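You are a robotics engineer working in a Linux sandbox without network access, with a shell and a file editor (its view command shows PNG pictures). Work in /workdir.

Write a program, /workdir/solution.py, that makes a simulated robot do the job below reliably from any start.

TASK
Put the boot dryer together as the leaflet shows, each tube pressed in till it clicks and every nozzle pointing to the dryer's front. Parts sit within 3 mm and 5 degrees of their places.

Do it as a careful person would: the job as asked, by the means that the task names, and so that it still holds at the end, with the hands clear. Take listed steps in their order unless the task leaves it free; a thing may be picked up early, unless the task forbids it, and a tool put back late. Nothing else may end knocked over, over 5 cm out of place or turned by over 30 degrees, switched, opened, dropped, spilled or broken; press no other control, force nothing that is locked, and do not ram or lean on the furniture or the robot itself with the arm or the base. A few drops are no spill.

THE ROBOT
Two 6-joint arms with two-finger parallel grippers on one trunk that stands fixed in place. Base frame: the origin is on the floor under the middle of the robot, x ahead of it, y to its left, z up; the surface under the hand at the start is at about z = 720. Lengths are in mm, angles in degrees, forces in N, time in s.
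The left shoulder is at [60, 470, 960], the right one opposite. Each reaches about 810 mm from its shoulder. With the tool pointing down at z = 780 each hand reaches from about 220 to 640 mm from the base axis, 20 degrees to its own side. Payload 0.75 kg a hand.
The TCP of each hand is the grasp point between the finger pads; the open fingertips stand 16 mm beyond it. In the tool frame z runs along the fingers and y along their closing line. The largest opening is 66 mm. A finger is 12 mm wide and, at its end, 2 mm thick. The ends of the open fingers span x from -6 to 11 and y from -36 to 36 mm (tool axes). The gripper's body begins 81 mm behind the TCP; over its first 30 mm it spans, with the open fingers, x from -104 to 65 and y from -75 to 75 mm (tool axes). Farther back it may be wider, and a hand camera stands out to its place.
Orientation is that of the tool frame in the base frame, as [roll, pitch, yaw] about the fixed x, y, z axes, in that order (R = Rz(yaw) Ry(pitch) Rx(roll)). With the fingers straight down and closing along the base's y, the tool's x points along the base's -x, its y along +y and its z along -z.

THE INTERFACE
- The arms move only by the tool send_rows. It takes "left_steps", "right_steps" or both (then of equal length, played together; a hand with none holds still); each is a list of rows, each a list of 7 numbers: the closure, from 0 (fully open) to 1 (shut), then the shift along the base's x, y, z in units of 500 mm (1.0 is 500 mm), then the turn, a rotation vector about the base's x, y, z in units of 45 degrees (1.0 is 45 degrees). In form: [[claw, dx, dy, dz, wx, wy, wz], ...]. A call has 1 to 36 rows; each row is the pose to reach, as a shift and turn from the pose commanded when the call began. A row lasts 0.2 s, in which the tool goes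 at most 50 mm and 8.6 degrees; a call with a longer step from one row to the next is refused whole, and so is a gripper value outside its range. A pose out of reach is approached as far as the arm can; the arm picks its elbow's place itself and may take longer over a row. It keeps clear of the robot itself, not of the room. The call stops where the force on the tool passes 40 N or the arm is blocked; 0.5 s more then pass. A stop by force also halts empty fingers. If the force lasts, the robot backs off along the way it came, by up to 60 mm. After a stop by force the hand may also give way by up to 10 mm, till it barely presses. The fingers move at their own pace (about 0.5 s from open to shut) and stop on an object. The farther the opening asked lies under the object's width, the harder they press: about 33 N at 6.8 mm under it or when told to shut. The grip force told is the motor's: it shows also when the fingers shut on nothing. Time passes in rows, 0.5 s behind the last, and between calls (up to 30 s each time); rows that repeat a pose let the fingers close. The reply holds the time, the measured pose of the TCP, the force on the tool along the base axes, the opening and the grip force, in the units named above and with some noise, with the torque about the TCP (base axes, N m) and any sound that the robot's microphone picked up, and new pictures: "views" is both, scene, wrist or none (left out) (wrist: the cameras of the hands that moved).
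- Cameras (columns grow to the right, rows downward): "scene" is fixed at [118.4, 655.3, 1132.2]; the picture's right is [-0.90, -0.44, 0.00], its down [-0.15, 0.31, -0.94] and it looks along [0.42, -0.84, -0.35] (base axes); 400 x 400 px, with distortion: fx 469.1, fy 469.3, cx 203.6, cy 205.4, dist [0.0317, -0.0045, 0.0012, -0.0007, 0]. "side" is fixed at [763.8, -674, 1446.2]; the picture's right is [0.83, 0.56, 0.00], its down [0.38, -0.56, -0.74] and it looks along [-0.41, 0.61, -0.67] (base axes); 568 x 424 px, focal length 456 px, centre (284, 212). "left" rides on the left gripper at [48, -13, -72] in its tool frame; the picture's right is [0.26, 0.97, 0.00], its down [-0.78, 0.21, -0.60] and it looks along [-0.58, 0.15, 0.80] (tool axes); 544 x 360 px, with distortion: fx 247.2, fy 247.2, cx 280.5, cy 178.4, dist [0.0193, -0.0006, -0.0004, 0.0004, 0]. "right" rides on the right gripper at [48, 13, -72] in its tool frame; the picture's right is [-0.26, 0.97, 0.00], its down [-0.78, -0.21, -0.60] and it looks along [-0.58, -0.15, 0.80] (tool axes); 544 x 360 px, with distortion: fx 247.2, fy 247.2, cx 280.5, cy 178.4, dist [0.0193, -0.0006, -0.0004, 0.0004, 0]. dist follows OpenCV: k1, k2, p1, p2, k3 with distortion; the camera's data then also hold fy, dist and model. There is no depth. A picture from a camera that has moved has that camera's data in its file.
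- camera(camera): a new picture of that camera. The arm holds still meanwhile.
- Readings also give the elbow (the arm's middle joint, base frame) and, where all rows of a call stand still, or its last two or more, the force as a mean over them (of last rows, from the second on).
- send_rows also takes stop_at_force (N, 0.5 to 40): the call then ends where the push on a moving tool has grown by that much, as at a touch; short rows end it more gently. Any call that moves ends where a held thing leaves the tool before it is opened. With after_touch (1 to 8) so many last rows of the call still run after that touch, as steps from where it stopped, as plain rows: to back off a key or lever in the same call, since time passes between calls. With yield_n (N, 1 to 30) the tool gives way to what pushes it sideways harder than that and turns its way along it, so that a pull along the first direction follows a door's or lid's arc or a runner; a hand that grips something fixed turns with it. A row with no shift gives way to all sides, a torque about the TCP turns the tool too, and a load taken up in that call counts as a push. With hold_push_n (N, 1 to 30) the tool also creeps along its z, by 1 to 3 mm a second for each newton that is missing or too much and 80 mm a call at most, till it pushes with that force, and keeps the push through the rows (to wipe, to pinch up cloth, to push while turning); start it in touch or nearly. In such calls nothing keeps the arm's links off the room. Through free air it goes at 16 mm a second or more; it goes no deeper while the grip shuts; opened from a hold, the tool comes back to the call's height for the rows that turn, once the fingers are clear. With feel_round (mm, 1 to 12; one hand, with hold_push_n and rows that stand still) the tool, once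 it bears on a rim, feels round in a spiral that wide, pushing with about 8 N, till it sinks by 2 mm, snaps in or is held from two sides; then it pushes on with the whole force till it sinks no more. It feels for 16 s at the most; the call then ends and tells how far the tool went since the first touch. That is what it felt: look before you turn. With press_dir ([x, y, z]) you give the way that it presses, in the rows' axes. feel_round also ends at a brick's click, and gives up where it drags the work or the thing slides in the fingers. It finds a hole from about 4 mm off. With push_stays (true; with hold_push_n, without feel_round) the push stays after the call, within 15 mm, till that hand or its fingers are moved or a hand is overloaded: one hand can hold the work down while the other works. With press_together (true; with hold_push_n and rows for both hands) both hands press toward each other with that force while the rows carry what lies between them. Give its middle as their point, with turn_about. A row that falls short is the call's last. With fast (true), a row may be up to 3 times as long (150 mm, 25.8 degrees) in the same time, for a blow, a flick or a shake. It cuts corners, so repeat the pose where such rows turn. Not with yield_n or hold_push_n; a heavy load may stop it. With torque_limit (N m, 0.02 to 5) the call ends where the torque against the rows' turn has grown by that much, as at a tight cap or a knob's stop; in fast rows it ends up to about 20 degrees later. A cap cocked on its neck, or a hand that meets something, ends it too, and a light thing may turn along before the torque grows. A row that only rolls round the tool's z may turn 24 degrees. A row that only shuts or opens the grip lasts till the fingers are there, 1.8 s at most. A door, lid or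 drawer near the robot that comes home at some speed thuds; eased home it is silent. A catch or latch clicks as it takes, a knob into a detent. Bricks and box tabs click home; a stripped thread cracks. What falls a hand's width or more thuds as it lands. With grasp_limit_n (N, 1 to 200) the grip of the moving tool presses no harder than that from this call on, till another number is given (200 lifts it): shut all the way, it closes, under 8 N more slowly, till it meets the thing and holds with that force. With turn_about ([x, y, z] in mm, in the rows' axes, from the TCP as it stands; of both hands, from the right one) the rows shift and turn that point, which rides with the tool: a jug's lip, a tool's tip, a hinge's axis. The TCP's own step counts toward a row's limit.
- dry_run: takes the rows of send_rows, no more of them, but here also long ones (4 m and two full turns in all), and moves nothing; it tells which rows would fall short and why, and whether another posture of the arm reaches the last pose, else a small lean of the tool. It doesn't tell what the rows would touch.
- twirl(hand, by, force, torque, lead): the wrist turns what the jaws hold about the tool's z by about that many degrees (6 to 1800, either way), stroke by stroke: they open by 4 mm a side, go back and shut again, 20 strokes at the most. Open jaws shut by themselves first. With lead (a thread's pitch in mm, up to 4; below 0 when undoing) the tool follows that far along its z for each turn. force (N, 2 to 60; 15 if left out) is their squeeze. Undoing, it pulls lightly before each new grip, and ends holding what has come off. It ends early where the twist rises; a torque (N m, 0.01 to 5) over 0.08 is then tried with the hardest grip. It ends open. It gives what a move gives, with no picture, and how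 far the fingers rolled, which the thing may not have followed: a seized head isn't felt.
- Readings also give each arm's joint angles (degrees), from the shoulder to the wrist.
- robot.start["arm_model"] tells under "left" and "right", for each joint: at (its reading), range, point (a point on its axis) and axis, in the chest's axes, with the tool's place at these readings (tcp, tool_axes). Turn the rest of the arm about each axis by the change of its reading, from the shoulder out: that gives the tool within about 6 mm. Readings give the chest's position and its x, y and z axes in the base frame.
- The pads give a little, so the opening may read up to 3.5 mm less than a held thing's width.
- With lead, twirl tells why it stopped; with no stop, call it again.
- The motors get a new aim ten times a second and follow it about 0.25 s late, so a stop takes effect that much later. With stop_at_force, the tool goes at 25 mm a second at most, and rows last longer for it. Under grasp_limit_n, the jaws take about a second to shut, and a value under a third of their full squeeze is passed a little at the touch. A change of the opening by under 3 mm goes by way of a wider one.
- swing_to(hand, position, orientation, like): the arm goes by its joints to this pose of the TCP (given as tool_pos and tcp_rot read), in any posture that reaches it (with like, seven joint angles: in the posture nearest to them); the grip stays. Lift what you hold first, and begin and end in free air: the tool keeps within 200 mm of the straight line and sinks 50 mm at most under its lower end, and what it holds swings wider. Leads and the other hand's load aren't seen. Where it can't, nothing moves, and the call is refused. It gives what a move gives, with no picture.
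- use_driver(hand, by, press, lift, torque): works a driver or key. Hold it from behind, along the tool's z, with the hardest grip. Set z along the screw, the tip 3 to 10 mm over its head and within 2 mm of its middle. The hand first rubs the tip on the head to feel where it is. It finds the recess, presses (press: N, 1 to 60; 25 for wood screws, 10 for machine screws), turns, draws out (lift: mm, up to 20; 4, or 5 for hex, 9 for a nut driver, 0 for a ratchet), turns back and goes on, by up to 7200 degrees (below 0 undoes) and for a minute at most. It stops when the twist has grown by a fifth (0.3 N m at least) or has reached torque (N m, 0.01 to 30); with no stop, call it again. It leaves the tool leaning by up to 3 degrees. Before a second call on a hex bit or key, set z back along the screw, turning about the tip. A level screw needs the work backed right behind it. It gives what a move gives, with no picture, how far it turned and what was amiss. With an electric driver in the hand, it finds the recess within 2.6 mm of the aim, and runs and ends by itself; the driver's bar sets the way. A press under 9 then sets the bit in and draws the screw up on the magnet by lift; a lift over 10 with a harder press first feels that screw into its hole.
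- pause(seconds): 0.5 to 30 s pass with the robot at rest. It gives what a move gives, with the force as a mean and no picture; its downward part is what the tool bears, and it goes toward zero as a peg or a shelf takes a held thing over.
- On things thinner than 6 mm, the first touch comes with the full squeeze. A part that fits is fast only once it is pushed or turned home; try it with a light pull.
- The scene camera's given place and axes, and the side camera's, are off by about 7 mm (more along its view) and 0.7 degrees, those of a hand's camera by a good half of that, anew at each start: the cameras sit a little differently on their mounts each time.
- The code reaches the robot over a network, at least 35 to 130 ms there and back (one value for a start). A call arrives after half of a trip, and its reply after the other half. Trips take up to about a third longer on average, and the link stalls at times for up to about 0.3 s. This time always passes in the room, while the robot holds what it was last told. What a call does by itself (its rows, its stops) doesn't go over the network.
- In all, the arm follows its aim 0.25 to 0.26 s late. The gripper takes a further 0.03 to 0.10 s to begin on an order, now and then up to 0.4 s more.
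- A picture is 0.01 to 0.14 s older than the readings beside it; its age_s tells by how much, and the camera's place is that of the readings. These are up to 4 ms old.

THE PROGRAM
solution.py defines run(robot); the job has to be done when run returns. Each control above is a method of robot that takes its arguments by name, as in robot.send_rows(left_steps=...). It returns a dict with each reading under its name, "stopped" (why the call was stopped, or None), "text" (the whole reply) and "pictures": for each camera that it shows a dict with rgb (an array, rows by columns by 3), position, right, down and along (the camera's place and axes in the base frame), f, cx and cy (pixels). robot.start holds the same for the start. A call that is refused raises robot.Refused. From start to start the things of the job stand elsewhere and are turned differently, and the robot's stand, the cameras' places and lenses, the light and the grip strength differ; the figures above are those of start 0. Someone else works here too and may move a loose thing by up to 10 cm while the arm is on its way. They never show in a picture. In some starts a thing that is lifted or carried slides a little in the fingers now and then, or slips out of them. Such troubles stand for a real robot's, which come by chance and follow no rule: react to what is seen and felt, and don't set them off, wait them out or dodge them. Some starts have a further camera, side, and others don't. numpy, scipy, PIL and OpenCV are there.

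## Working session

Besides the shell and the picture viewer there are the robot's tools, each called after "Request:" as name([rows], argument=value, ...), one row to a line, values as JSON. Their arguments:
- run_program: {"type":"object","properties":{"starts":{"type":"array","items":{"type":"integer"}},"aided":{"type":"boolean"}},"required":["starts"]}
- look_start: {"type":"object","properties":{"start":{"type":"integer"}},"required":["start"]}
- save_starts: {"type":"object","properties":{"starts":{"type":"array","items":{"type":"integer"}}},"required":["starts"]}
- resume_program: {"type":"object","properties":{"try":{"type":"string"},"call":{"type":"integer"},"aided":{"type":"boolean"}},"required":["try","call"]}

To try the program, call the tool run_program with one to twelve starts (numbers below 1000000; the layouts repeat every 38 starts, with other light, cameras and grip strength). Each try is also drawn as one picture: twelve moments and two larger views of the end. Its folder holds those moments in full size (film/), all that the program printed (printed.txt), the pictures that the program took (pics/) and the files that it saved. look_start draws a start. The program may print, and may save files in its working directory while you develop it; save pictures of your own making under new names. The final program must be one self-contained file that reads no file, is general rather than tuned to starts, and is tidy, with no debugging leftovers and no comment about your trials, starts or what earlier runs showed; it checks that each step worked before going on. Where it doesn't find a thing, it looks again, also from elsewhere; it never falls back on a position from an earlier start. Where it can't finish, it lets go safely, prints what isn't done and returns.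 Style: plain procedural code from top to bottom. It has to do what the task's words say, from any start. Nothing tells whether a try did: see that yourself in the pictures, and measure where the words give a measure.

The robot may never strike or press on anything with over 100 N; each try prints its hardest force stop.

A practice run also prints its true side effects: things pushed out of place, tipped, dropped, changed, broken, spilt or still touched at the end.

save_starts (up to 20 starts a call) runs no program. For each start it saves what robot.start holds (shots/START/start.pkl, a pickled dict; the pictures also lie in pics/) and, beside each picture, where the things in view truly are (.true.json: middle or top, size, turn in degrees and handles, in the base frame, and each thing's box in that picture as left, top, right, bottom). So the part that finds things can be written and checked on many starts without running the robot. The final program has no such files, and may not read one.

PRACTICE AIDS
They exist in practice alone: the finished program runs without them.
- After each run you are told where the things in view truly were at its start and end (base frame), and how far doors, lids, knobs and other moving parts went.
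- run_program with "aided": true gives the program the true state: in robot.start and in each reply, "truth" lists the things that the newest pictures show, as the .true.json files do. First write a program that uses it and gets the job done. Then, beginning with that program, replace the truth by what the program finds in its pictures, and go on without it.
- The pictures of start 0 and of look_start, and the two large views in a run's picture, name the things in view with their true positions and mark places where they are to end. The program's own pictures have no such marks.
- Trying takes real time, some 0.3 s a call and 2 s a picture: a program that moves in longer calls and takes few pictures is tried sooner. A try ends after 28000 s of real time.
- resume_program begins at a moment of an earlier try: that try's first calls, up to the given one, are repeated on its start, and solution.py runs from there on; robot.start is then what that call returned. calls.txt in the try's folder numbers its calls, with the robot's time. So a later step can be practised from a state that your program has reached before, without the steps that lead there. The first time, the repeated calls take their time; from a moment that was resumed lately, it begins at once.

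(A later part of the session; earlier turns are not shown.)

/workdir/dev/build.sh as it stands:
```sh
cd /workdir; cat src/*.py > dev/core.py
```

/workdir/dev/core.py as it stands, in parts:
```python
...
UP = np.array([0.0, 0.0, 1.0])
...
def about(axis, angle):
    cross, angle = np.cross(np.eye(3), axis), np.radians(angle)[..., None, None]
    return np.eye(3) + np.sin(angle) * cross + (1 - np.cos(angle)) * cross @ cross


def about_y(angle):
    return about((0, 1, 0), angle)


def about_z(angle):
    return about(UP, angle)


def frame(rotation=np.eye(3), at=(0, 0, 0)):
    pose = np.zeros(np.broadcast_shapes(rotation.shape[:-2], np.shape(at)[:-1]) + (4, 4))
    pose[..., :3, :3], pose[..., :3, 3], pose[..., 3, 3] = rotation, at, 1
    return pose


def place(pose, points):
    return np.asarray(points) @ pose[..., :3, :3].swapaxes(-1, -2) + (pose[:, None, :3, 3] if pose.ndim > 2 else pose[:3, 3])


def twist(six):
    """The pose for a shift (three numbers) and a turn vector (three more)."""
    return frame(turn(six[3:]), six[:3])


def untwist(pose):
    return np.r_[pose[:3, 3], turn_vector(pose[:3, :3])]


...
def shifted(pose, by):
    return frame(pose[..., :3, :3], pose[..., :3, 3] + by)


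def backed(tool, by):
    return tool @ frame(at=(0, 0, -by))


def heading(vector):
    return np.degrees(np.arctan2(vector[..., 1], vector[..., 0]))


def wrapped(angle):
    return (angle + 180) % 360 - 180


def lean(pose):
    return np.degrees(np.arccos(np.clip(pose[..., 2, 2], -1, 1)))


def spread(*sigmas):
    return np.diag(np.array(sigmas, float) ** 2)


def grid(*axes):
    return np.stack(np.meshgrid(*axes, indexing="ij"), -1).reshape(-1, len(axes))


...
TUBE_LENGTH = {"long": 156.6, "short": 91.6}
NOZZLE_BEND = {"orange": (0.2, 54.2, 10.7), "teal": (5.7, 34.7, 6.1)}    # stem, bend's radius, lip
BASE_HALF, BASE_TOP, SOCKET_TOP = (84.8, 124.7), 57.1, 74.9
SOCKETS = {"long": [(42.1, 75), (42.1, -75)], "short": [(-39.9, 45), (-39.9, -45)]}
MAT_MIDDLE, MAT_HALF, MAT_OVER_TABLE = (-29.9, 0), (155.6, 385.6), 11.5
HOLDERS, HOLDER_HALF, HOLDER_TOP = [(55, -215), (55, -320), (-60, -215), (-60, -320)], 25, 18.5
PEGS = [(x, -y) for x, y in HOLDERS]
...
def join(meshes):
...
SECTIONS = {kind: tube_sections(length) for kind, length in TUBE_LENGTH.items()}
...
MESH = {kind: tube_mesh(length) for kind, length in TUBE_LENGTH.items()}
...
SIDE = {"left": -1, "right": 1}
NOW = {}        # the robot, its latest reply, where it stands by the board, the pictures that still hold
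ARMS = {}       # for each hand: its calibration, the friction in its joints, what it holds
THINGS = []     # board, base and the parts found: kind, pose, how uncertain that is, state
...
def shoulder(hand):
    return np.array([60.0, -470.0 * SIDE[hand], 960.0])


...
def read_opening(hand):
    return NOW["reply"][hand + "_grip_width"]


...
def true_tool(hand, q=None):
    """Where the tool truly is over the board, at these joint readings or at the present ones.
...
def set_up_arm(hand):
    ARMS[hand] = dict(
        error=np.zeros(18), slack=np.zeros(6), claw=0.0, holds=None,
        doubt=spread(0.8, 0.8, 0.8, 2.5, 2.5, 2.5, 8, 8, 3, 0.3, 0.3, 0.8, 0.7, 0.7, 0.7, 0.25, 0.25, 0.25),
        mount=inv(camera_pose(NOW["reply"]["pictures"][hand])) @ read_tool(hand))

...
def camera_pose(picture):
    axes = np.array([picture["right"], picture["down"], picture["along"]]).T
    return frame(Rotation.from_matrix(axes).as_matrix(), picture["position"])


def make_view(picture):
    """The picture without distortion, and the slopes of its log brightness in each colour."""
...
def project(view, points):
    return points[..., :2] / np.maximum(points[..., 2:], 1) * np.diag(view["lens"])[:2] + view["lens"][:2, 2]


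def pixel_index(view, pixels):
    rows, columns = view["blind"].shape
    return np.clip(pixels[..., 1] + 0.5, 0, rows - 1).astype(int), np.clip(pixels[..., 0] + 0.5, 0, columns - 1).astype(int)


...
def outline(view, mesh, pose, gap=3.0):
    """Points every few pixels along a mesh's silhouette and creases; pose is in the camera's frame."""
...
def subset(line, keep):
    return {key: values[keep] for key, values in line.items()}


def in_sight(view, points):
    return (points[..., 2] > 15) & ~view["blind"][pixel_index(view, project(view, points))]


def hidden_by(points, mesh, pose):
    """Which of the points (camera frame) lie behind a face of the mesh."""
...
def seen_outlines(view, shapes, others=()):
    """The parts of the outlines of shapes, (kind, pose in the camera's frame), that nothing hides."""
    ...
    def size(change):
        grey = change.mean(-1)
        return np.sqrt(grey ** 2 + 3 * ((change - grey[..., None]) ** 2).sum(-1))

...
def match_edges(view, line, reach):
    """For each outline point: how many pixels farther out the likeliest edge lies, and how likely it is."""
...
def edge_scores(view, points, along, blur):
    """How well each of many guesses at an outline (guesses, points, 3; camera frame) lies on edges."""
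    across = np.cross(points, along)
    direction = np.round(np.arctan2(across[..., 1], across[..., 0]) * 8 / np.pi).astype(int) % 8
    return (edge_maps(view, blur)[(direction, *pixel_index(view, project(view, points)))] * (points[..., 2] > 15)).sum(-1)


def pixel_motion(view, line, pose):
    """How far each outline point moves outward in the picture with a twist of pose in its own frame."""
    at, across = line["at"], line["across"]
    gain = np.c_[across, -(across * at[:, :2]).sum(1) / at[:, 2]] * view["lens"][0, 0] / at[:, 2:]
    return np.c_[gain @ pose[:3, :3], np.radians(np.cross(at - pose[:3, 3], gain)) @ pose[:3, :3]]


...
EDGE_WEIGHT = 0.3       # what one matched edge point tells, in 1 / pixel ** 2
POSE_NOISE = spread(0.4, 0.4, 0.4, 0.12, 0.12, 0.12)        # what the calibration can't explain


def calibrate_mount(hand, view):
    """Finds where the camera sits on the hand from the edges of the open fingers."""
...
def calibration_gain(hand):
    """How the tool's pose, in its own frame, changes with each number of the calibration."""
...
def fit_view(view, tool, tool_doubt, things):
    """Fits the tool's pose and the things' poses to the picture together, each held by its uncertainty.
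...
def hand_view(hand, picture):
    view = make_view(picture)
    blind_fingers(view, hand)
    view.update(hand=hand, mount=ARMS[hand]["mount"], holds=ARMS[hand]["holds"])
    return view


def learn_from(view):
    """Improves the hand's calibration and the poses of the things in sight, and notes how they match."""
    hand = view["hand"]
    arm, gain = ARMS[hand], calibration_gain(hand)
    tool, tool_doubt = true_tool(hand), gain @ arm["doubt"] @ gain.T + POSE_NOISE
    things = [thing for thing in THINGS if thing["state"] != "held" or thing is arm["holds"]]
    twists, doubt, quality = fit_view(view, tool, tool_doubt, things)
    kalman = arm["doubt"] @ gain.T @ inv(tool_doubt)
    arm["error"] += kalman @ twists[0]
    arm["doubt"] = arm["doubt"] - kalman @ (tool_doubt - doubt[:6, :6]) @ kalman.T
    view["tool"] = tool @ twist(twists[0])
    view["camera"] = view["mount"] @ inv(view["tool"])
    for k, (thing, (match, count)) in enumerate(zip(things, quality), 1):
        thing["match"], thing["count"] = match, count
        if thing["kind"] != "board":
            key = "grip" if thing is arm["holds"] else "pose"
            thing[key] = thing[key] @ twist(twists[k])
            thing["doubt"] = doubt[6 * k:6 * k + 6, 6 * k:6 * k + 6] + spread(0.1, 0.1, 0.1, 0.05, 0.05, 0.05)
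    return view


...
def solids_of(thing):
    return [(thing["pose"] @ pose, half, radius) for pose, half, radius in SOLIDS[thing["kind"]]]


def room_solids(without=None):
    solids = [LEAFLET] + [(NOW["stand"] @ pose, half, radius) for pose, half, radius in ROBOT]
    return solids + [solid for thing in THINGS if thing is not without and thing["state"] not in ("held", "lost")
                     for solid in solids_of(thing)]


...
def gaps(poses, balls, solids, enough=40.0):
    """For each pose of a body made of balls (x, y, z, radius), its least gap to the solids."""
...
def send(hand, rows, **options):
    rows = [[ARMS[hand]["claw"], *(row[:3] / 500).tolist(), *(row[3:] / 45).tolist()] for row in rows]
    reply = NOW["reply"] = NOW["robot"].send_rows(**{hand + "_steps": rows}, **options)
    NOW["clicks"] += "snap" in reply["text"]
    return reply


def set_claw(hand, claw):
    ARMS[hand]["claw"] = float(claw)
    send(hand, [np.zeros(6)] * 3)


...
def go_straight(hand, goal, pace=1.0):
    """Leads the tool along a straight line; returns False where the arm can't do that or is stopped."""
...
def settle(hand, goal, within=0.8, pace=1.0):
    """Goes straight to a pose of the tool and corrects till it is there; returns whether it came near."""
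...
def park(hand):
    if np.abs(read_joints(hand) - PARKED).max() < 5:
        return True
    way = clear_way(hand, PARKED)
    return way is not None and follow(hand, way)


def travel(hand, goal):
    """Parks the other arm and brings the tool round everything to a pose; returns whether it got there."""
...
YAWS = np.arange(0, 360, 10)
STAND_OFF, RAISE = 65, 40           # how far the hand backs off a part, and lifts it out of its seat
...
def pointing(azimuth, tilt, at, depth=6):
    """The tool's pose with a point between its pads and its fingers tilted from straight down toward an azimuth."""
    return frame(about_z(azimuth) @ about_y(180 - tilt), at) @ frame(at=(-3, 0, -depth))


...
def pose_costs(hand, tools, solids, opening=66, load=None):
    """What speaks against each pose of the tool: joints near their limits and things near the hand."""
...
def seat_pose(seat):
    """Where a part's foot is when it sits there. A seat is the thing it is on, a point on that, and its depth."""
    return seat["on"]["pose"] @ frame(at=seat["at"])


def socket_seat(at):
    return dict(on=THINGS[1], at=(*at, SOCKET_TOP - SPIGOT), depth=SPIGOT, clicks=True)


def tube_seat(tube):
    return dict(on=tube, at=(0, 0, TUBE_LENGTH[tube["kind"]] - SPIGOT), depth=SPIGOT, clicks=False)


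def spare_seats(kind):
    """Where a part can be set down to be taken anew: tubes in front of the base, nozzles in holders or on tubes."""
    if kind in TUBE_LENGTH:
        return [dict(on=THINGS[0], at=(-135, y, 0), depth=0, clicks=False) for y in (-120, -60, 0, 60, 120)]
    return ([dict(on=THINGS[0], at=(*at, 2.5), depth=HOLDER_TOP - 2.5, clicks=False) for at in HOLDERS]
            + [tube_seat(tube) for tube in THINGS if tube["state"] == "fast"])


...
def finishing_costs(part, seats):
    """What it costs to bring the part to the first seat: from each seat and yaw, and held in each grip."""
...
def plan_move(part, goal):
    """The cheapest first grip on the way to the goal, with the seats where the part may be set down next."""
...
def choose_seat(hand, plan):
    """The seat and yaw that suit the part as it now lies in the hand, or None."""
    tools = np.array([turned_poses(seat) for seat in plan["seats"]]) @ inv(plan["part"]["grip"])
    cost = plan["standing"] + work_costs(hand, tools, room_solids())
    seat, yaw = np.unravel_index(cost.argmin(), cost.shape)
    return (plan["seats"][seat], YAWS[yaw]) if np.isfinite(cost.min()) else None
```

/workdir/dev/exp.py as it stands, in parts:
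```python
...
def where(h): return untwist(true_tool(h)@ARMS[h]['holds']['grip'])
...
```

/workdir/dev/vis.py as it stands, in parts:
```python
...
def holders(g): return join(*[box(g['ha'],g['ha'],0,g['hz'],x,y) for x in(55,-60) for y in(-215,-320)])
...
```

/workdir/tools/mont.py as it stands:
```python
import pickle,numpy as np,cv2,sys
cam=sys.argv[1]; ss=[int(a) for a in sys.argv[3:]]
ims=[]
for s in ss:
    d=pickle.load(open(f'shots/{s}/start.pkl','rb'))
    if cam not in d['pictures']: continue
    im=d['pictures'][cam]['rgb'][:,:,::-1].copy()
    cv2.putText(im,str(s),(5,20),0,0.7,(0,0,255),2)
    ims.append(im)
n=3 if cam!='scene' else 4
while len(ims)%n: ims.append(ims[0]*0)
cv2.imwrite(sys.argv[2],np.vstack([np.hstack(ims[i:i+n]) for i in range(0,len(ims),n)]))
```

```bash
cd /workdir; python - <<'EOF'
s=open('src/c_vision.py').read()
old=s[s.index('def learn_from'):]
new='''def known_things(hand=None):
    """The things whose places are known, with what this hand holds."""
    return [thing for thing in THINGS if thing["state"] not in ("held", "lost") or (hand and thing is ARMS[hand]["holds"])]


def learn_from(view):
    """Improves the hand's calibration and the poses of the things in sight, and notes how they match."""
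    hand = view["hand"]
    arm, gain, things = ARMS[hand], calibration_gain(hand), known_things(hand)
    tool, tool_doubt = true_tool(hand), gain @ arm["doubt"] @ gain.T + POSE_NOISE
    twists, doubt, quality = fit_view(view, tool, tool_doubt, things)
    kalman = arm["doubt"] @ gain.T @ inv(tool_doubt)
    arm["error"] += kalman @ twists[0]
    arm["doubt"] = arm["doubt"] - kalman @ (tool_doubt - doubt[:6, :6]) @ kalman.T
    view["tool"] = tool @ twist(twists[0])
    view["camera"] = view["mount"] @ inv(view["tool"])
    for k, (thing, (match, count)) in enumerate(zip(things, quality), 1):
        thing["match"], thing["count"] = match, count
        if thing["kind"] != "board" and match > FAIR_MATCH:
            key = "grip" if thing is arm["holds"] else "pose"
            thing[key] = thing[key] @ twist(twists[k])
            thing["doubt"] = doubt[6 * k:6 * k + 6, 6 * k:6 * k + 6] + DRIFT
    return view


def look(hand):
    return learn_from(hand_view(hand, NOW["robot"].camera(camera=hand)["pictures"][hand]))
'''
s=s.replace(old,new)
s=s.replace('''POSE_NOISE = spread(0.4, 0.4, 0.4, 0.12, 0.12, 0.12)        # what the calibration can't explain
''','''FAIR_MATCH = 0.42       # the share of a thing's outline that lies on edges if the thing is really there
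POSE_NOISE = spread(0.4, 0.4, 0.4, 0.12, 0.12, 0.12)        # what the calibration can't explain
DRIFT = spread(0.12, 0.12, 0.06, 0.03, 0.03, 0.06)          # how far a thing may shift between two pictures
''')
open('src/c_vision.py','w').write(s)
s=open('src/d_room.py').read()
s=s.replace('''    return solids + [solid for thing in THINGS if thing is not without and thing["state"] not in ("held", "lost")
                     for solid in solids_of(thing)]''','''    return solids + [solid for thing in known_things() if thing is not without for solid in solids_of(thing)]''')
open('src/d_room.py','w').write(s)
s=open('src/g_plan.py').read()
s=s.replace('''    return seat["on"]["pose"] @ frame(at=seat["at"])''','''    return frame(about_z(heading(THINGS[1]["pose"][:3, 0])), place(seat["on"]["pose"], seat["at"]))''')
open('src/f_plan.py','w').write(s)
EOF
rm src/g_plan.py
cat > src/g_find.py <<'EOF'

# ---------------------------------------------------------------- finding the board and the parts

TABLE_HEIGHT = 720
MESH["board and base"] = join([MESH["board"], MESH["base"]])
LYING = {"long": [about_y(90)], "short": [about_y(90)],
         "orange": [about((1, 0, 0), 90), about((1, 0, 0), -90), about_y(-65)],
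         "teal": [about((1, 0, 0), 90), about((1, 0, 0), -90), about_y(-73)]}
SPOTS = [(0, 270, -75), (0, 270, -15), (0, -270, 75), (0, -270, 15), (-120, 130, -40), (-120, -130, 40), (0, 0, 0),
         (-130, 330, -40), (-130, -330, 40), (90, 130, -20), (90, -130, 20), (0, 430, 0), (0, -430, 0)]     # x, y, azimuth


def shift_scores(view, kind, pose, shifts, blur, count=70):
    """How well a thing's outline lies on a picture's edges, for each of many shifts of its pose."""
    pose = view["camera"] @ pose
    line = outline(view, MESH[kind], pose, 4.0)
    line = subset(line, ~hidden_by(line["at"] + 0.4 * line["out"], MESH[kind], pose))
    some = subset(line, slice(None, None, len(line["at"]) // count + 1))
    points = some["at"] + (shifts @ view["camera"][:3, :3].T)[:, None]
    return edge_scores(view, points, some["along"], blur) / max(len(some["at"]), 1)


def fit_pose(views, kind, pose, doubt, others=()):
    """Fits one thing to pictures whose cameras are known. Returns its pose and each picture's match and size."""
    start, prior = pose, inv(doubt)
    for reach in (4, 3, 2, 1.5, 1.2, 1):
        known, pull, quality = prior.copy(), -prior @ untwist(inv(start) @ pose), []
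        for view in views:
            seen = view["camera"] @ pose
            line, = seen_outlines(view, [(kind, seen)], [(thing["kind"], view["camera"] @ thing["pose"]) for thing in others])
            offset, weight = match_edges(view, line, reach)
            motion = pixel_motion(view, line, seen)
            known += (motion.T * weight * EDGE_WEIGHT) @ motion
            pull += (motion.T * weight * EDGE_WEIGHT) @ offset
            quality.append((weight.sum(), len(weight)))
        pose = pose @ twist(np.linalg.solve(known, pull))
    return pose, np.array(quality)


def board_in(picture):
    """The board's pose in the robot's frame as one picture shows it, and how well it matches there."""
    view = dict(make_view(picture), camera=inv(camera_pose(picture)))
    shifts = grid(np.arange(-70, 71, 7), np.arange(-70, 71, 7), [0])
    guesses = [frame(about_z(yaw), (x, y, TABLE_HEIGHT + MAT_OVER_TABLE))
               for x, y, yaw in grid((330, 470, 610), (-210, -70, 70, 210), np.arange(-30, 31, 3))]
    scores = np.array([shift_scores(view, "board and base", pose, shifts, 3, 250) for pose in guesses])
    fits = [fit_pose([view], "board and base", shifted(guesses[k], shifts[scores[k].argmax()]), spread(12, 12, 8, 1, 1, 2))
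            for k in np.argsort(-scores.max(1))[:5]]
    pose, ((matched, count),) = max(fits, key=lambda fit: fit[1][0, 0] / (fit[1][0, 1] + 100))
    return pose, matched / (count + 100)


def find_board():
    """Finds the board in the fixed cameras' pictures, else in new ones of all cameras; returns whether it did."""
    pictures = NOW["reply"]["pictures"]
    for new in (False, True):
        for name in [name for name in ("scene", "side", "right", "left") if name in pictures]:
            pose, match = board_in(NOW["robot"].camera(camera=name)["pictures"][name] if new else pictures[name])
            if match > FAIR_MATCH:
                NOW["stand"] = inv(frame(about_z(heading(pose[:3, 0])), (*pose[:2, 3], TABLE_HEIGHT + MAT_OVER_TABLE)))
                return True
    return False


def colour_share(view, kind, points):
    """How many of these points (..., points, 3) show a nozzle's colour; tubes and base have none to go by."""
    red, green, blue = np.moveaxis(view["level"][pixel_index(view, project(view, points @ view["camera"][:3, :3].T + view["camera"][:3, 3]))], -1, 0)
    shown = (red - green > 0.36) & (green - blue > 0.3) if kind == "orange" else (green - red > 0.4) & (np.abs(green - blue) < 0.25)
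    return shown.mean(-1) if kind in NOZZLE_BEND else np.ones(shown.shape[:-1])


def floor_height(points):
    on_mat = (np.abs(points[:, :2] - MAT_MIDDLE) < np.add(MAT_HALF, 5)).all(1)
    on_base = (np.abs(place(inv(THINGS[1]["pose"]), points)[:, :2]) < BASE_HALF).all(1) & (THINGS[1]["state"] != "lost")
    return np.where(on_base, BASE_TOP, np.where(on_mat, 0, -MAT_OVER_TABLE))


def stored_guesses(kind):
    """Pairs of a pose and shifts of it: the base in the board's middle, tubes on pegs, nozzles in holders."""
    if kind in NOZZLE_BEND:
        return [(frame(about_z(yaw), (*at, 2.5)), np.zeros((1, 3))) for at in HOLDERS for yaw in range(0, 360, 15)]
    return [(frame(at=(*at, 0)), np.zeros((1, 3))) for at in (PEGS if kind in TUBE_LENGTH else [(0, 0)])]


def loose_guesses(kind, views):
    """Pairs of a pose and shifts of it, for every way in which a thing may stand or lie where these pictures look."""
    if kind == "base":
        shifts = grid(np.arange(-60, 61, 5), np.arange(-60, 61, 5), [0])
        return [(frame(about_z(yaw), (x, y, 0)), shifts) for x, y, yaw in grid((-60, 60), (-60, 60), np.arange(-45, 46, 3))]
    yaws = range(0, 360, 15 if kind in NOZZLE_BEND else 8)
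    turns = [about_z(yaw) @ lying for lying in LYING[kind] for yaw in yaws]
    turns += [about_z(yaw) for yaw in (yaws if kind in NOZZLE_BEND else [0])]
    guesses = []
    for cell in grid(np.arange(-200, 141, 110), np.arange(-440, 441, 110), [0]):
        spots = cell + grid(np.arange(-55, 55, 5), np.arange(-55, 55, 5), [0.0])
        spots[:, 2] = floor_height(spots)
        middles = spots[:, None] + [20 * UP, 40 * UP]
        spots = spots[np.sum([colour_share(view, kind, middles) * in_sight(view, place(view["camera"], spots + 20 * UP))
                              for view in views], axis=0) > 0]
        for rotation in turns if len(spots) else []:
            middle, low = rotation @ SECTIONS[kind][:, 0].mean(0), (MESH[kind]["points"] @ rotation[2]).min()
            guesses.append((frame(rotation, spots.mean(0) - [*middle[:2], low]), spots - spots.mean(0)))
    return guesses


def unexplained(view):
    """The view without the edges that belong to known things."""
    taken = np.zeros(view["blind"].shape, np.uint8)
    for line in seen_outlines(view, [(thing["kind"], view["camera"] @ thing["pose"]) for thing in known_things()]):
        taken[pixel_index(view, project(view, line["at"]))] = 1
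    return dict(view, maps={}, blind=view["blind"] | (cv2.dilate(taken, np.ones((5, 5))) > 0))


def best_guess(views, kind, guesses):
    """Fits the most promising guesses; returns the best pose that stands clear of known things, and its match."""
    masked, ranked = [unexplained(view) for view in views], []
    middles = SECTIONS[kind][1::2, 0] if kind in SECTIONS else np.zeros((1, 3))
    for pose, shifts in guesses:
        scores = sum(shift_scores(view, kind, pose, shifts, 2) + 0.5 * colour_share(view, kind, place(pose, middles) + shifts[:, None])
                     for view in masked)
        ranked.append((scores.max(), shifted(pose, shifts[scores.argmax()])))
    solids = [solid for thing in known_things()[1:] for solid in solids_of(thing)]
    poses = [pose for _, pose in sorted(ranked, key=lambda pair: -pair[0])[:40]
             if gaps(pose[None], np.c_[middles, np.full(len(middles), 8)], solids)[0] > 0]
    best = None, 0
    for pose in poses[:6]:
        doubt = spread(4, 4, 0.2, 0.1, 0.1, 2) if kind == "base" else spread(4, 4, 2, 4, 4, 8)
        pose, quality = fit_pose(views, kind, pose, doubt, known_things())
        colour = max(colour_share(view, kind, place(pose, middles)) for view in views)
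        match = quality[:, 0].sum() / (quality[:, 1].sum() + 15) * min(1, 2 * colour)
        best = max(best, (pose, match), key=lambda pair: pair[1])
    return best


def find_lost(views, anywhere):
    """Seeks the lost things in these pictures, where they are stored or anywhere, and takes the surest first."""
    for kinds in (["base"], NOZZLE_BEND, TUBE_LENGTH):
        while lost := {thing["kind"]: thing for thing in THINGS if thing["state"] == "lost" and thing["kind"] in kinds}:
            finds = {kind: best_guess(views, kind, loose_guesses(kind, views) if anywhere else stored_guesses(kind)) for kind in lost}
            kind = max(finds, key=lambda kind: finds[kind][1] * (1.15 if kind == "long" else 1))
            pose, match = finds[kind]
            if match < 0.5:
                break
            for thing in THINGS:
                if kind == "base" and thing["state"] in ("fast", "fitted"):
                    thing["pose"] = pose @ inv(lost[kind]["pose"]) @ thing["pose"]
            lost[kind].update(pose=pose, state="loose", doubt=spread(1, 1, 0.1, 0.05, 0.05, 0.3) if kind == "base" else spread(1.5, 1.5, 1, 1.5, 1.5, 3))


def look_over(spot, azimuth, distance=330):
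    """Takes a picture of a point from above, with whichever hand does that best; returns the view or None."""
    options = []
    for hand, tilt in [(hand, tilt) for hand in SIDE for tilt in (0, 15, 30, 45)]:
        tools = pointing(YAWS, tilt, spot) @ frame(at=distance * about_y(-20)[:, 2] * -1 + (-45, 0, 78))
        costs = pose_costs(hand, tools, room_solids(), load=ARMS[hand]["holds"]) + tilt / 15 + np.abs(wrapped(YAWS - azimuth)) / 30
        options.append((costs.min() + 2 * (spot[1] * SIDE[hand] > 0), hand, tools[costs.argmin()]))
    cost, hand, tool = min(options, key=lambda option: option[0])
    return look(hand) if np.isfinite(cost) and travel(hand, tool) else None


def lost_things():
    return [thing for thing in THINGS if thing["state"] == "lost"]


def survey(spots, least):
    """Looks over one spot after another, at least so many, till nothing is lost; returns whether that is so."""
    views = []
    for count, (x, y, azimuth) in enumerate(spots, 1):
        view = look_over(np.array([x, y, 30.0]), azimuth)
        views += [view] if view else []
        if views and count >= least:
            find_lost(views, anywhere=False)
            find_lost(views[-4:], anywhere=True)
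            if not lost_things():
                return True
    return False


def seek_lost():
    """Looks for what is lost, first round the place where it was last seen."""
    x, y, _ = lost_things()[0]["pose"][:3, 3]
    azimuth = heading(np.array([x, y]) - place(NOW["stand"], shoulder("left" if y > 0 else "right"))[:2])
    return survey([(x, y, azimuth - 35), (x, y, azimuth + 35)] + sorted(SPOTS, key=lambda spot: np.hypot(spot[0] - x, spot[1] - y)), 2)
EOF
cat > src/h_job.py <<'EOF'

# ---------------------------------------------------------------- taking a part and setting it in


def is_there(view, thing):
    """Whether a thing matches the picture just taken, if need be after fitting it anew with more freedom."""
    for wider in (spread(3, 3, 2, 3, 3, 6), spread(8, 8, 5, 8, 8, 15)):
        if thing["count"] < 25 or thing["match"] > 0.55:
            break
        before = dict(thing)
        thing["doubt"] = wider * spread(1, 1, 0.05, 0.02, 0.02, 0.3) if thing["kind"] == "base" else wider
        learn_from(view)
        if thing["match"] < before["match"] + 0.05:
            thing.update(before)
    return thing["count"] < 25 or thing["match"] > FAIR_MATCH


def holding(hand):
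    return 30 < read_opening(hand) < 43 and ARMS[hand]["claw"] == 1


def check_load(hand, freedom=1.0):
    """Sees how the held part lies in the fingers now. Returns the view, or None if the part has left the hand."""
    part = ARMS[hand]["holds"]
    part["doubt"] = part["doubt"] + spread(0.7, 0.7, 1, 1, 1, 1) * freedom ** 2
    view = look(hand)
    if not holding(hand):
        return None
    is_there(view, part)
    return view


def let_go(hand):
    """Opens the hand, backs it off and sees where the part stands."""
    part = ARMS[hand]["holds"]
    if part:
        part.update(pose=true_tool(hand) @ part["grip"], state="loose" if holding(hand) else "lost", doubt=spread(1.5, 1.5, 2, 1.5, 1.5, 3))
    ARMS[hand]["holds"] = None
    set_claw(hand, 0)
    if not go_straight(hand, backed(true_tool(hand), STAND_OFF), 0.6):
        go_straight(hand, shifted(true_tool(hand), RAISE * UP), 0.6)
    if part and part["state"] == "loose" and not is_there(look(hand), part):
        part["state"] = "lost"


def take(plan):
    """Closes the hand on the part, watching it on the way in, and lifts it; returns whether the hand holds it."""
    hand, part = plan["hand"], plan["part"]
    if not travel(hand, backed(part["pose"] @ plan["tool"], STAND_OFF)):
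        return False
    for back, within in ((STAND_OFF, 4), (STAND_OFF / 2, 2), (0, 1.2)):
        reached = settle(hand, backed(part["pose"] @ plan["tool"], back), within, 0.6)
        if not is_there(look(hand), part):
            part["state"] = "lost"
        if not reached or part["state"] == "lost":
            go_straight(hand, backed(true_tool(hand), STAND_OFF - back), 0.6)
            return False
    settle(hand, part["pose"] @ plan["tool"], 1.2)
    set_claw(hand, 1)
    part.update(grip=inv(true_tool(hand)) @ part["pose"], state="held")
    ARMS[hand]["holds"] = part
    if check_load(hand, 2) and go_straight(hand, shifted(true_tool(hand), RAISE * UP), 0.3) and check_load(hand, 1.5):
        return True
    let_go(hand)
    return False


def tool_over(hand, seat, yaw, height):
    """The tool's pose that holds the part upright, with this yaw, so high over its place on the seat."""
    return seat_pose(seat) @ frame(about_z(yaw), height * UP) @ inv(ARMS[hand]["holds"]["grip"])


def offset_from(seat, pose):
    return place(inv(seat_pose(seat)), pose[:3, 3])


def load_offset(hand, seat):
    return offset_from(seat, true_tool(hand) @ ARMS[hand]["holds"]["grip"])


def hover(hand, seat, yaw):
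    """Brings the held part's foot just over the seat's rim, by sight; returns whether it is there."""
    if not travel(hand, tool_over(hand, seat, yaw, RAISE + 10)):
        return False
    for height, within in ((None, None), (16, 1.5), (5, 0.7), (5, 0.7)):
        if height and not settle(hand, tool_over(hand, seat, yaw, seat["depth"] + height), within, 0.5):
            return False
        view = check_load(hand, 0.5 if height else 1.5)
        if view is None:
            return False
        if seat["on"]["kind"] != "board" and not is_there(view, seat["on"]):
            THINGS[1]["state"] = "lost"
            return False
        if height == 5 and norm(load_offset(hand, seat)[:2]) < 0.8:
            break
    return True


def lower(hand, seat, yaw):
    """Lowers the held part in small steps till it clicks or goes no deeper; returns how high over its place it is."""
    clicks, lag = NOW["clicks"], 0
    while holding(hand) and NOW["clicks"] == clicks:
        height = load_offset(hand, seat)[2]
        if lag > (12 if seat["clicks"] and height < 8 else 6) or height < -6:
            break
        inside = height < seat["depth"] - 3 or lag > 0
        stopped = not go_straight(hand, shifted(true_tool(hand), -3 * UP) if inside else tool_over(hand, seat, yaw, height - 3))
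        lag = max(lag + 2 - (height - load_offset(hand, seat)[2]), 0)
        if stopped:
            break
    if lag > 2:
        send(hand, [np.r_[lag * UP, 0, 0, 0]])
    return load_offset(hand, seat)[2]


def insert(hand, seat, yaw):
    """Sets the held part into its seat, feeling round for the hole if it lands on the rim; returns whether it is in."""
    clicks = NOW["clicks"]
    if lower(hand, seat, yaw) > 6 and holding(hand) and NOW["clicks"] == clicks:
        send(hand, [np.zeros(6)] * 3, hold_push_n=8, feel_round=4, press_dir=[0, 0, -1])
        if NOW["clicks"] == clicks:
            lower(hand, seat, yaw)
    if seat["clicks"]:
        return NOW["clicks"] > clicks
    return holding(hand) and load_offset(hand, seat)[2] < 6


def set_down(plan):
    """Carries the held part to its goal, or to a seat on the way there, and lets it go; returns that seat or None."""
    hand, part = plan["hand"], plan["part"]
    for _ in range(5):
        if THINGS[1]["state"] == "lost":
            seek_lost()
        if not holding(hand):
            break
        choice = choose_seat(hand, plan)
        if choice is None:
            seats = plan["seats"][:1] + spare_seats(part["kind"])
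            plan = dict(plan, seats=seats, standing=finishing_costs(part, seats)[0])
        elif hover(hand, *choice):
            if insert(hand, *choice):
                let_go(hand)
                return choice[0]
            go_straight(hand, shifted(true_tool(hand), RAISE * UP), 0.3)
    let_go(hand)
    return None


# ---------------------------------------------------------------- the job


def sits_right(part, seat, within):
    """Whether a part stands upright in its seat and, if it is a nozzle, points to the front within so many degrees."""
    turned = abs(heading((inv(seat_pose(seat)) @ part["pose"])[:3, 0])) if part["kind"] in NOZZLE_BEND else 0
    return part["state"] != "lost" and norm(offset_from(seat, part["pose"])) < 3 and lean(part["pose"]) < 4 and turned < within


def fill(seat, kind):
    """Brings a part of this kind into the seat; returns that part, or None."""
    for attempt in range(9):
        if lost_things():
            seek_lost()
        plans = [plan_move(part, seat) for part in THINGS if part["kind"] == kind and part["state"] == "loose"]
        plan = min(plans, key=lambda plan: plan["cost"], default=None)
        if plan is None or not np.isfinite(plan["cost"]):
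            return None
        part = plan["part"]
        reached = set_down(plan) if take(plan) else None
        if reached is seat and (seat["clicks"] or sits_right(part, seat, 2.5)):
            part["state"] = "fast" if seat["clicks"] else "fitted"
            return part
        part["failures"] += reached is None
    return None


def begin(robot):
    """Finds the board, calibrates both hands' cameras and finds the parts; returns whether the board was found."""
    NOW.update(robot=robot, reply=robot.start, clicks=0)
    if not find_board():
        return False
    THINGS[:] = [dict(kind=kind, pose=np.eye(4), state="lost", failures=0) for kind in ["board", "base", *SECTIONS, *SECTIONS]]
    THINGS[0].update(state="loose", doubt=spread(*[0.001] * 6))
    THINGS[1].update(state="loose", doubt=spread(0.5, 0.5, 0.1, 0.05, 0.05, 0.2))
    for hand in SIDE:
        set_up_arm(hand)
        ARMS[hand]["mount"], _ = calibrate_mount(hand, make_view(robot.start["pictures"][hand]))
    survey(SPOTS, 4)
    return True


def run(robot):
    if not begin(robot):
        print("Not done: the work board was not found, so nothing was put together.")
        return
    for tube_kind, nozzle_kind in (("long", "orange"), ("short", "teal")):
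        tubes = [fill(socket_seat(at), tube_kind) for at in SOCKETS[tube_kind][::-1]]
        if None in tubes:
            print("Not done:", tube_kind)
            break
        nozzles = [fill(tube_seat(tube), nozzle_kind) for tube in tubes[::-1]]
        if None in nozzles:
            print("Not done:", nozzle_kind)
            break
    for hand in SIDE:
        park(hand)
EOF
sh dev/build.sh
cat > tools/board_test.py <<'EOF'
import sys,pickle,json,time;sys.path.insert(0,'/workdir/dev')
from core import *
np.set_printoptions(suppress=True,precision=1,linewidth=220)
for s in map(int,sys.argv[2:]):
    d=pickle.load(open(f'shots/{s}/start.pkl','rb'));b=[t for t in json.load(open(f'shots/{s}/pics/000_scene.true.json'))['things'] if t['name']=='boot dryer base'][0]['centre'];o=''
    for c in sys.argv[1].split(','):
        if c in d['pictures']:
            t=time.time();p,m=board_in(d['pictures'][c]);o+=f' | {c} {untwist(p)-[b[0],b[1],731.5,0,0,0]} {m:.2f} {time.time()-t:.0f}s'
    print(s,o,flush=True)
EOF
export OMP_NUM_THREADS=1 OPENBLAS_NUM_THREADS=1; (python tools/board_test.py scene $(seq 0 2 37) > v/p1.txt & python tools/board_test.py scene $(seq 1 2 37) > v/p2.txt; wait); cat v/p1.txt v/p2.txt
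```

```text
0  | scene [ 0.6 18.6 -1.9  0.5 -0.3  0.4] 0.58 9s
2  | scene [-10.4   2.8   3.3  -0.    0.6   0.7] 0.60 9s
4  | scene [-7.2  6.7 -3.4  0.   0.7  0.5] 0.61 9s
6  | scene [-3.4  4.5  4.5  0.1 -0.1  0.1] 0.60 9s
8  | scene [-0.5 -0.6 -1.8  0.2  0.4  0.2] 0.55 9s
10  | scene [17.9 -7.7  8.9  0.3 -0.2 -0.5] 0.59 10s
12  | scene [13.8 13.8  5.3  0.2 -0.4  0.7] 0.58 9s
14  | scene [-2.   2.1  8.5 -0.2 -0.2  0.4] 0.54 8s
16  | scene [ -7.6 -13.4   1.3  -0.9   0.3  -0.1] 0.58 8s
18  | scene [-32.1  52.2   5.6   0.4  -0.2  -0.1] 0.49 7s
20  | scene [ 7.  10.7 -6.   0.6  0.8  0.8] 0.47 8s
22  | scene [-12.3  -4.5  -8.   -0.9   0.2   1. ] 0.57 9s
24  | scene [ 7.3 -1.8  4.6 -0.3  0.2  0. ] 0.39 9s
26  | scene [  8.  -16.7   3.1  -0.5   0.1   0.1] 0.59 9s
28  | scene [-9.1 19.8  0.3  0.3  0.   0.1] 0.60 7s
30  | scene [-2.3 -9.8  4.8 -0.4  0.  -0.3] 0.62 8s
32  | scene [-5.2  9.1  9.5  0.  -0.9  1.3] 0.61 7s
34  | scene [ 15.2 -11.3   4.7   0.   -0.6   0.2] 0.56 8s
36  | scene [ 0.5  5.   5.5  0.2 -0.1  0.5] 0.54 9s
1  | scene [ 8.5 -3.3  9.5  0.1 -0.4 -0.4] 0.57 8s
3  | scene [ -0.9 -16.8   4.4  -0.5  -0.5   0.7] 0.64 8s
5  | scene [-22.7   0.1  10.    0.1  -0.2   1. ] 0.48 8s
7  | scene [-15.7  26.5   8.6   0.2   0.    1.2] 0.52 8s
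9  | scene [-2.7 -3.3 13.5  0.2  0.3 -0.1] 0.63 9s
11  | scene [-10.4   1.   -6.7  -0.2   1.2  -0. ] 0.54 9s
13  | scene [-9.8 -2.6  4.3  0.4 -0.6 -0.6] 0.63 9s
15  | scene [ -0.6 -22.8   9.8  -0.2  -0.8  -0.2] 0.60 9s
17  | scene [190.8  42.9  -4.5  -1.   -1.2  -0.9] 0.32 8s
19  | scene [ 6.9  5.5 -2.3  0.2  0.2 -0.2] 0.53 8s
21  | scene [ 7.2 13.8 -3.9  0.9  0.4 -0.2] 0.51 8s
23  | scene [ 0.6 -0.5 -5.8  0.4 -0.   0.3] 0.53 9s
25  | scene [-10.4  -5.2   1.2  -0.3   0.4  -0.5] 0.55 8s
27  | scene [-6.2 -7.4 -2.4 -0.9  1.1 -0.1] 0.55 9s
29  | scene [-5.1 -1.7 13.5  0.  -0.9 -0.2] 0.63 9s
31  | scene [ 2.5 -5.8  4.1 -0.1 -0.2  0.1] 0.56 8s
33  | scene [-10.9  -9.7  -4.2  -0.7   0.5  -0.2] 0.59 9s
35  | scene [11.3 36.2  0.2 -0.2  0.2  0.1] 0.45 8s
37  | scene [ 9.7 -4.   1.5 -0.4 -0.3 -1.2] 0.60 9s
```

```bash
cd /workdir; export OMP_NUM_THREADS=1 OPENBLAS_NUM_THREADS=1; (python tools/board_test.py right,side $(seq 0 2 37) > v/p1.txt & python tools/board_test.py right,side $(seq 1 2 37) > v/p2.txt; wait); cat v/p1.txt v/p2.txt | sed 's/  */ /g'; python tools/mont.py scene v/m1.jpg 17 24 5 20
```

```text
0 | right [-13.5 -29.8 -13. -2. 2.7 -2.6] 0.47 10s | side [ 4.2 -8.3 6.8 -0.9 0.2 -0.2] 0.61 9s
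2 | right [ 8.7 3.1 7.5 1.3 -1. -2.8] 0.49 10s | side [-23.2 7.9 5.9 -0. 0.1 -0.1] 0.49 8s
4 | right [-0.2 6.3 0.9 1.1 0.3 -2.7] 0.45 10s | side [ 4.6 0.5 12.6 0.8 -1.1 0.1] 0.50 10s
6 | right [-11.6 9.5 7.8 1.6 1.1 -1.2] 0.37 9s | side [-5.3 4.4 6.3 0.3 -0.5 -0.6] 0.66 9s
8 | right [-11.1 14.5 1.4 2.4 0.6 1.1] 0.53 9s | side [-11. -10.3 14.3 -0.7 -0.6 0.2] 0.53 10s
10 | right [ 4.9 -2.9 -0.4 0.2 0.8 -2.7] 0.43 10s | side [-12.4 -4.8 11.5 -0.4 -0.4 0.1] 0.56 9s
12 | right [ 1.6 0.4 7.6 0.5 -0.5 -2.5] 0.48 9s | side [10.8 -7.9 10.4 -0.7 0.2 -0. ] 0.68 9s
14 | right [15.2 3.3 4.2 1.1 -0.8 -3.2] 0.49 10s | side [-5.5 1.5 14.7 0.3 -0.1 -0.3] 0.53 10s
16 | right [-7.8 -6.8 -3.8 -0.5 1.2 -1.2] 0.54 10s | side [10.8 -1.7 10.2 -0.4 0.4 0.4] 0.63 10s
18 | right [-18.6 6.1 -5.4 -0.1 1.6 4. ] 0.46 10s | side [-8.2 9.9 6. 0.2 -0.7 -0.2] 0.61 9s
20 | right [ 16.7 -32.6 -15.1 -4.1 -1. -1.2] 0.54 9s | side [-9.9 -5.7 2.9 -0.4 0.1 0.4] 0.61 10s
22 | right [-8. 9.1 8.8 1.2 0.5 0.4] 0.62 10s | side [ 5.8 -12.5 -3. -0.7 0.7 -1.4] 0.37 9s
24 | right [15.5 -3.3 1.6 -1.3 -2.7 -0.6] 0.56 9s | side [12.2 -5.1 16. -0.7 0.6 -0.2] 0.65 9s
26 | right [ 8.7 -7.7 -5.4 -1. -1.1 -1.5] 0.57 9s | side [-2.2 14.3 4.1 0.6 0.2 0.7] 0.38 7s
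28 | right [-10.3 -0.8 1.8 1.2 0.6 -0.4] 0.49 9s | side [-9.6 6.4 4.4 -0.1 0. 0.6] 0.62 9s
30 | right [-5.3 -7.4 0.8 -0.9 0.3 1.2] 0.45 9s | side [ 3.7 -5.3 7.8 -0.7 -0.2 0.3] 0.66 11s
32 | right [ 0.5 -1.9 4.1 -0.7 -0.9 0.9] 0.49 11s | side [ 7.7 12.6 15.8 0.7 0.4 -0.4] 0.64 9s
34 | right [ 1.3 -14.8 -2.6 -3.5 -0.8 4.4] 0.53 9s | side [12.3 -8.4 9.7 -0.5 -0.1 -0.3] 0.64 9s
36 | right [-4.9 10.9 5.2 0.3 0.8 -1. ] 0.46 9s | side [ 9.8 9.9 12.1 0.4 0.9 -0. ] 0.67 9s
1 | right [14.5 -6.6 -5.1 -1. -1.1 0.3] 0.44 9s | side [ 0.7 -3.6 17. -0.5 0.3 0.1] 0.66 10s
3 | right [ 2.5 -33.8 -19.1 -4.4 1.3 3.1] 0.59 9s | side [ 1.1 2.9 3.5 -0.2 0.1 -0. ] 0.67 10s
5 | right [ 8.8 -9.1 -4.6 -1.9 -2.1 1.6] 0.57 9s | side [-7.3 -3.4 8.7 0.2 1.3 0.2] 0.65 11s
7 | right [ -8.2 -25.4 -8.2 -1.9 2. 1.2] 0.43 9s | side [-2.7 1. 15. 0.4 -1.4 0. ] 0.45 9s
9 | right [-19.1 8. -3.8 1.4 3. 1.3] 0.60 9s | side [ 0. -10.5 -1.5 -0.4 -0.1 0.2] 0.58 10s
11 | right [ 8.3 3.6 2.1 0.7 -1. -2.8] 0.47 11s | side [-11.7 8.9 11.2 0.2 -0.7 -0.1] 0.58 8s
13 | right [-8.4 7.7 1.9 1.1 0.9 0.7] 0.53 10s | side [-11.5 3.7 8.4 -0.4 0.2 0.2] 0.66 9s
15 | right [15.4 3.4 2.6 0.8 -1.4 -2.4] 0.46 9s | side [ 14.5 -13.5 -1.9 -0.8 0.3 -0.7] 0.60 10s
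17 | right [ -4. -19.6 -0.3 -0.8 -2.1 3.7] 0.32 10s | side [-1.5 2.3 2.1 -0.2 -0. 0.1] 0.39 9s
19 | right [15.6 2.6 0.6 -1.2 -2.1 -2.2] 0.41 10s | side [ 1.3 -10.5 11.8 -0.8 -0.6 0.3] 0.61 10s
21 | right [-15. 19.7 13.5 2.4 0.6 0.7] 0.54 10s | side [19.8 11. -6.5 -0.4 0.5 0.4] 0.39 10s
23 | right [ 2.5 -7.3 1. -1.2 -0.2 -0.8] 0.43 10s | side [-3.2 9.4 6.2 0.5 -0.6 0.5] 0.51 9s
25 | right [ 6.4 -23.1 -11.7 -4. -0.5 0.2] 0.50 10s | side [ 3. -10.4 11.4 -0.8 0.6 0.5] 0.59 9s
27 | right [20.6 -5.4 3.5 0.4 -1.1 -4.3] 0.47 9s | side [-10.2 3.5 8.2 0.2 1.2 -0.2] 0.66 10s
29 | right [-11.2 2. -1.3 -2.4 0.4 4.5] 0.44 10s | side [-0.6 -2.2 22.3 -0.1 -0.9 -0.1] 0.53 7s
31 | right [-10.8 5.3 1. -0.5 -0.9 5.2] 0.32 11s | side [-3.9 -5.6 -0.2 -0.2 -0.1 0.2] 0.63 8s
33 | right [-15.1 25.9 11.1 2.9 -0.1 3.1] 0.49 9s | side [25. 12.1 -2.8 -1.1 1.6 -0.7] 0.47 9s
35 | right [ 4.7 1.2 1.7 -0.8 0.5 1.5] 0.22 10s | side [-11. 0.8 8.5 -0.3 -0.6 0.1] 0.50 9s
37 | right [-17. 19.1 3.8 1.8 1.5 2.3] 0.47 10s | side [ 1.3 6.2 10.2 -0. -0.9 0.2] 0.58 8s
```

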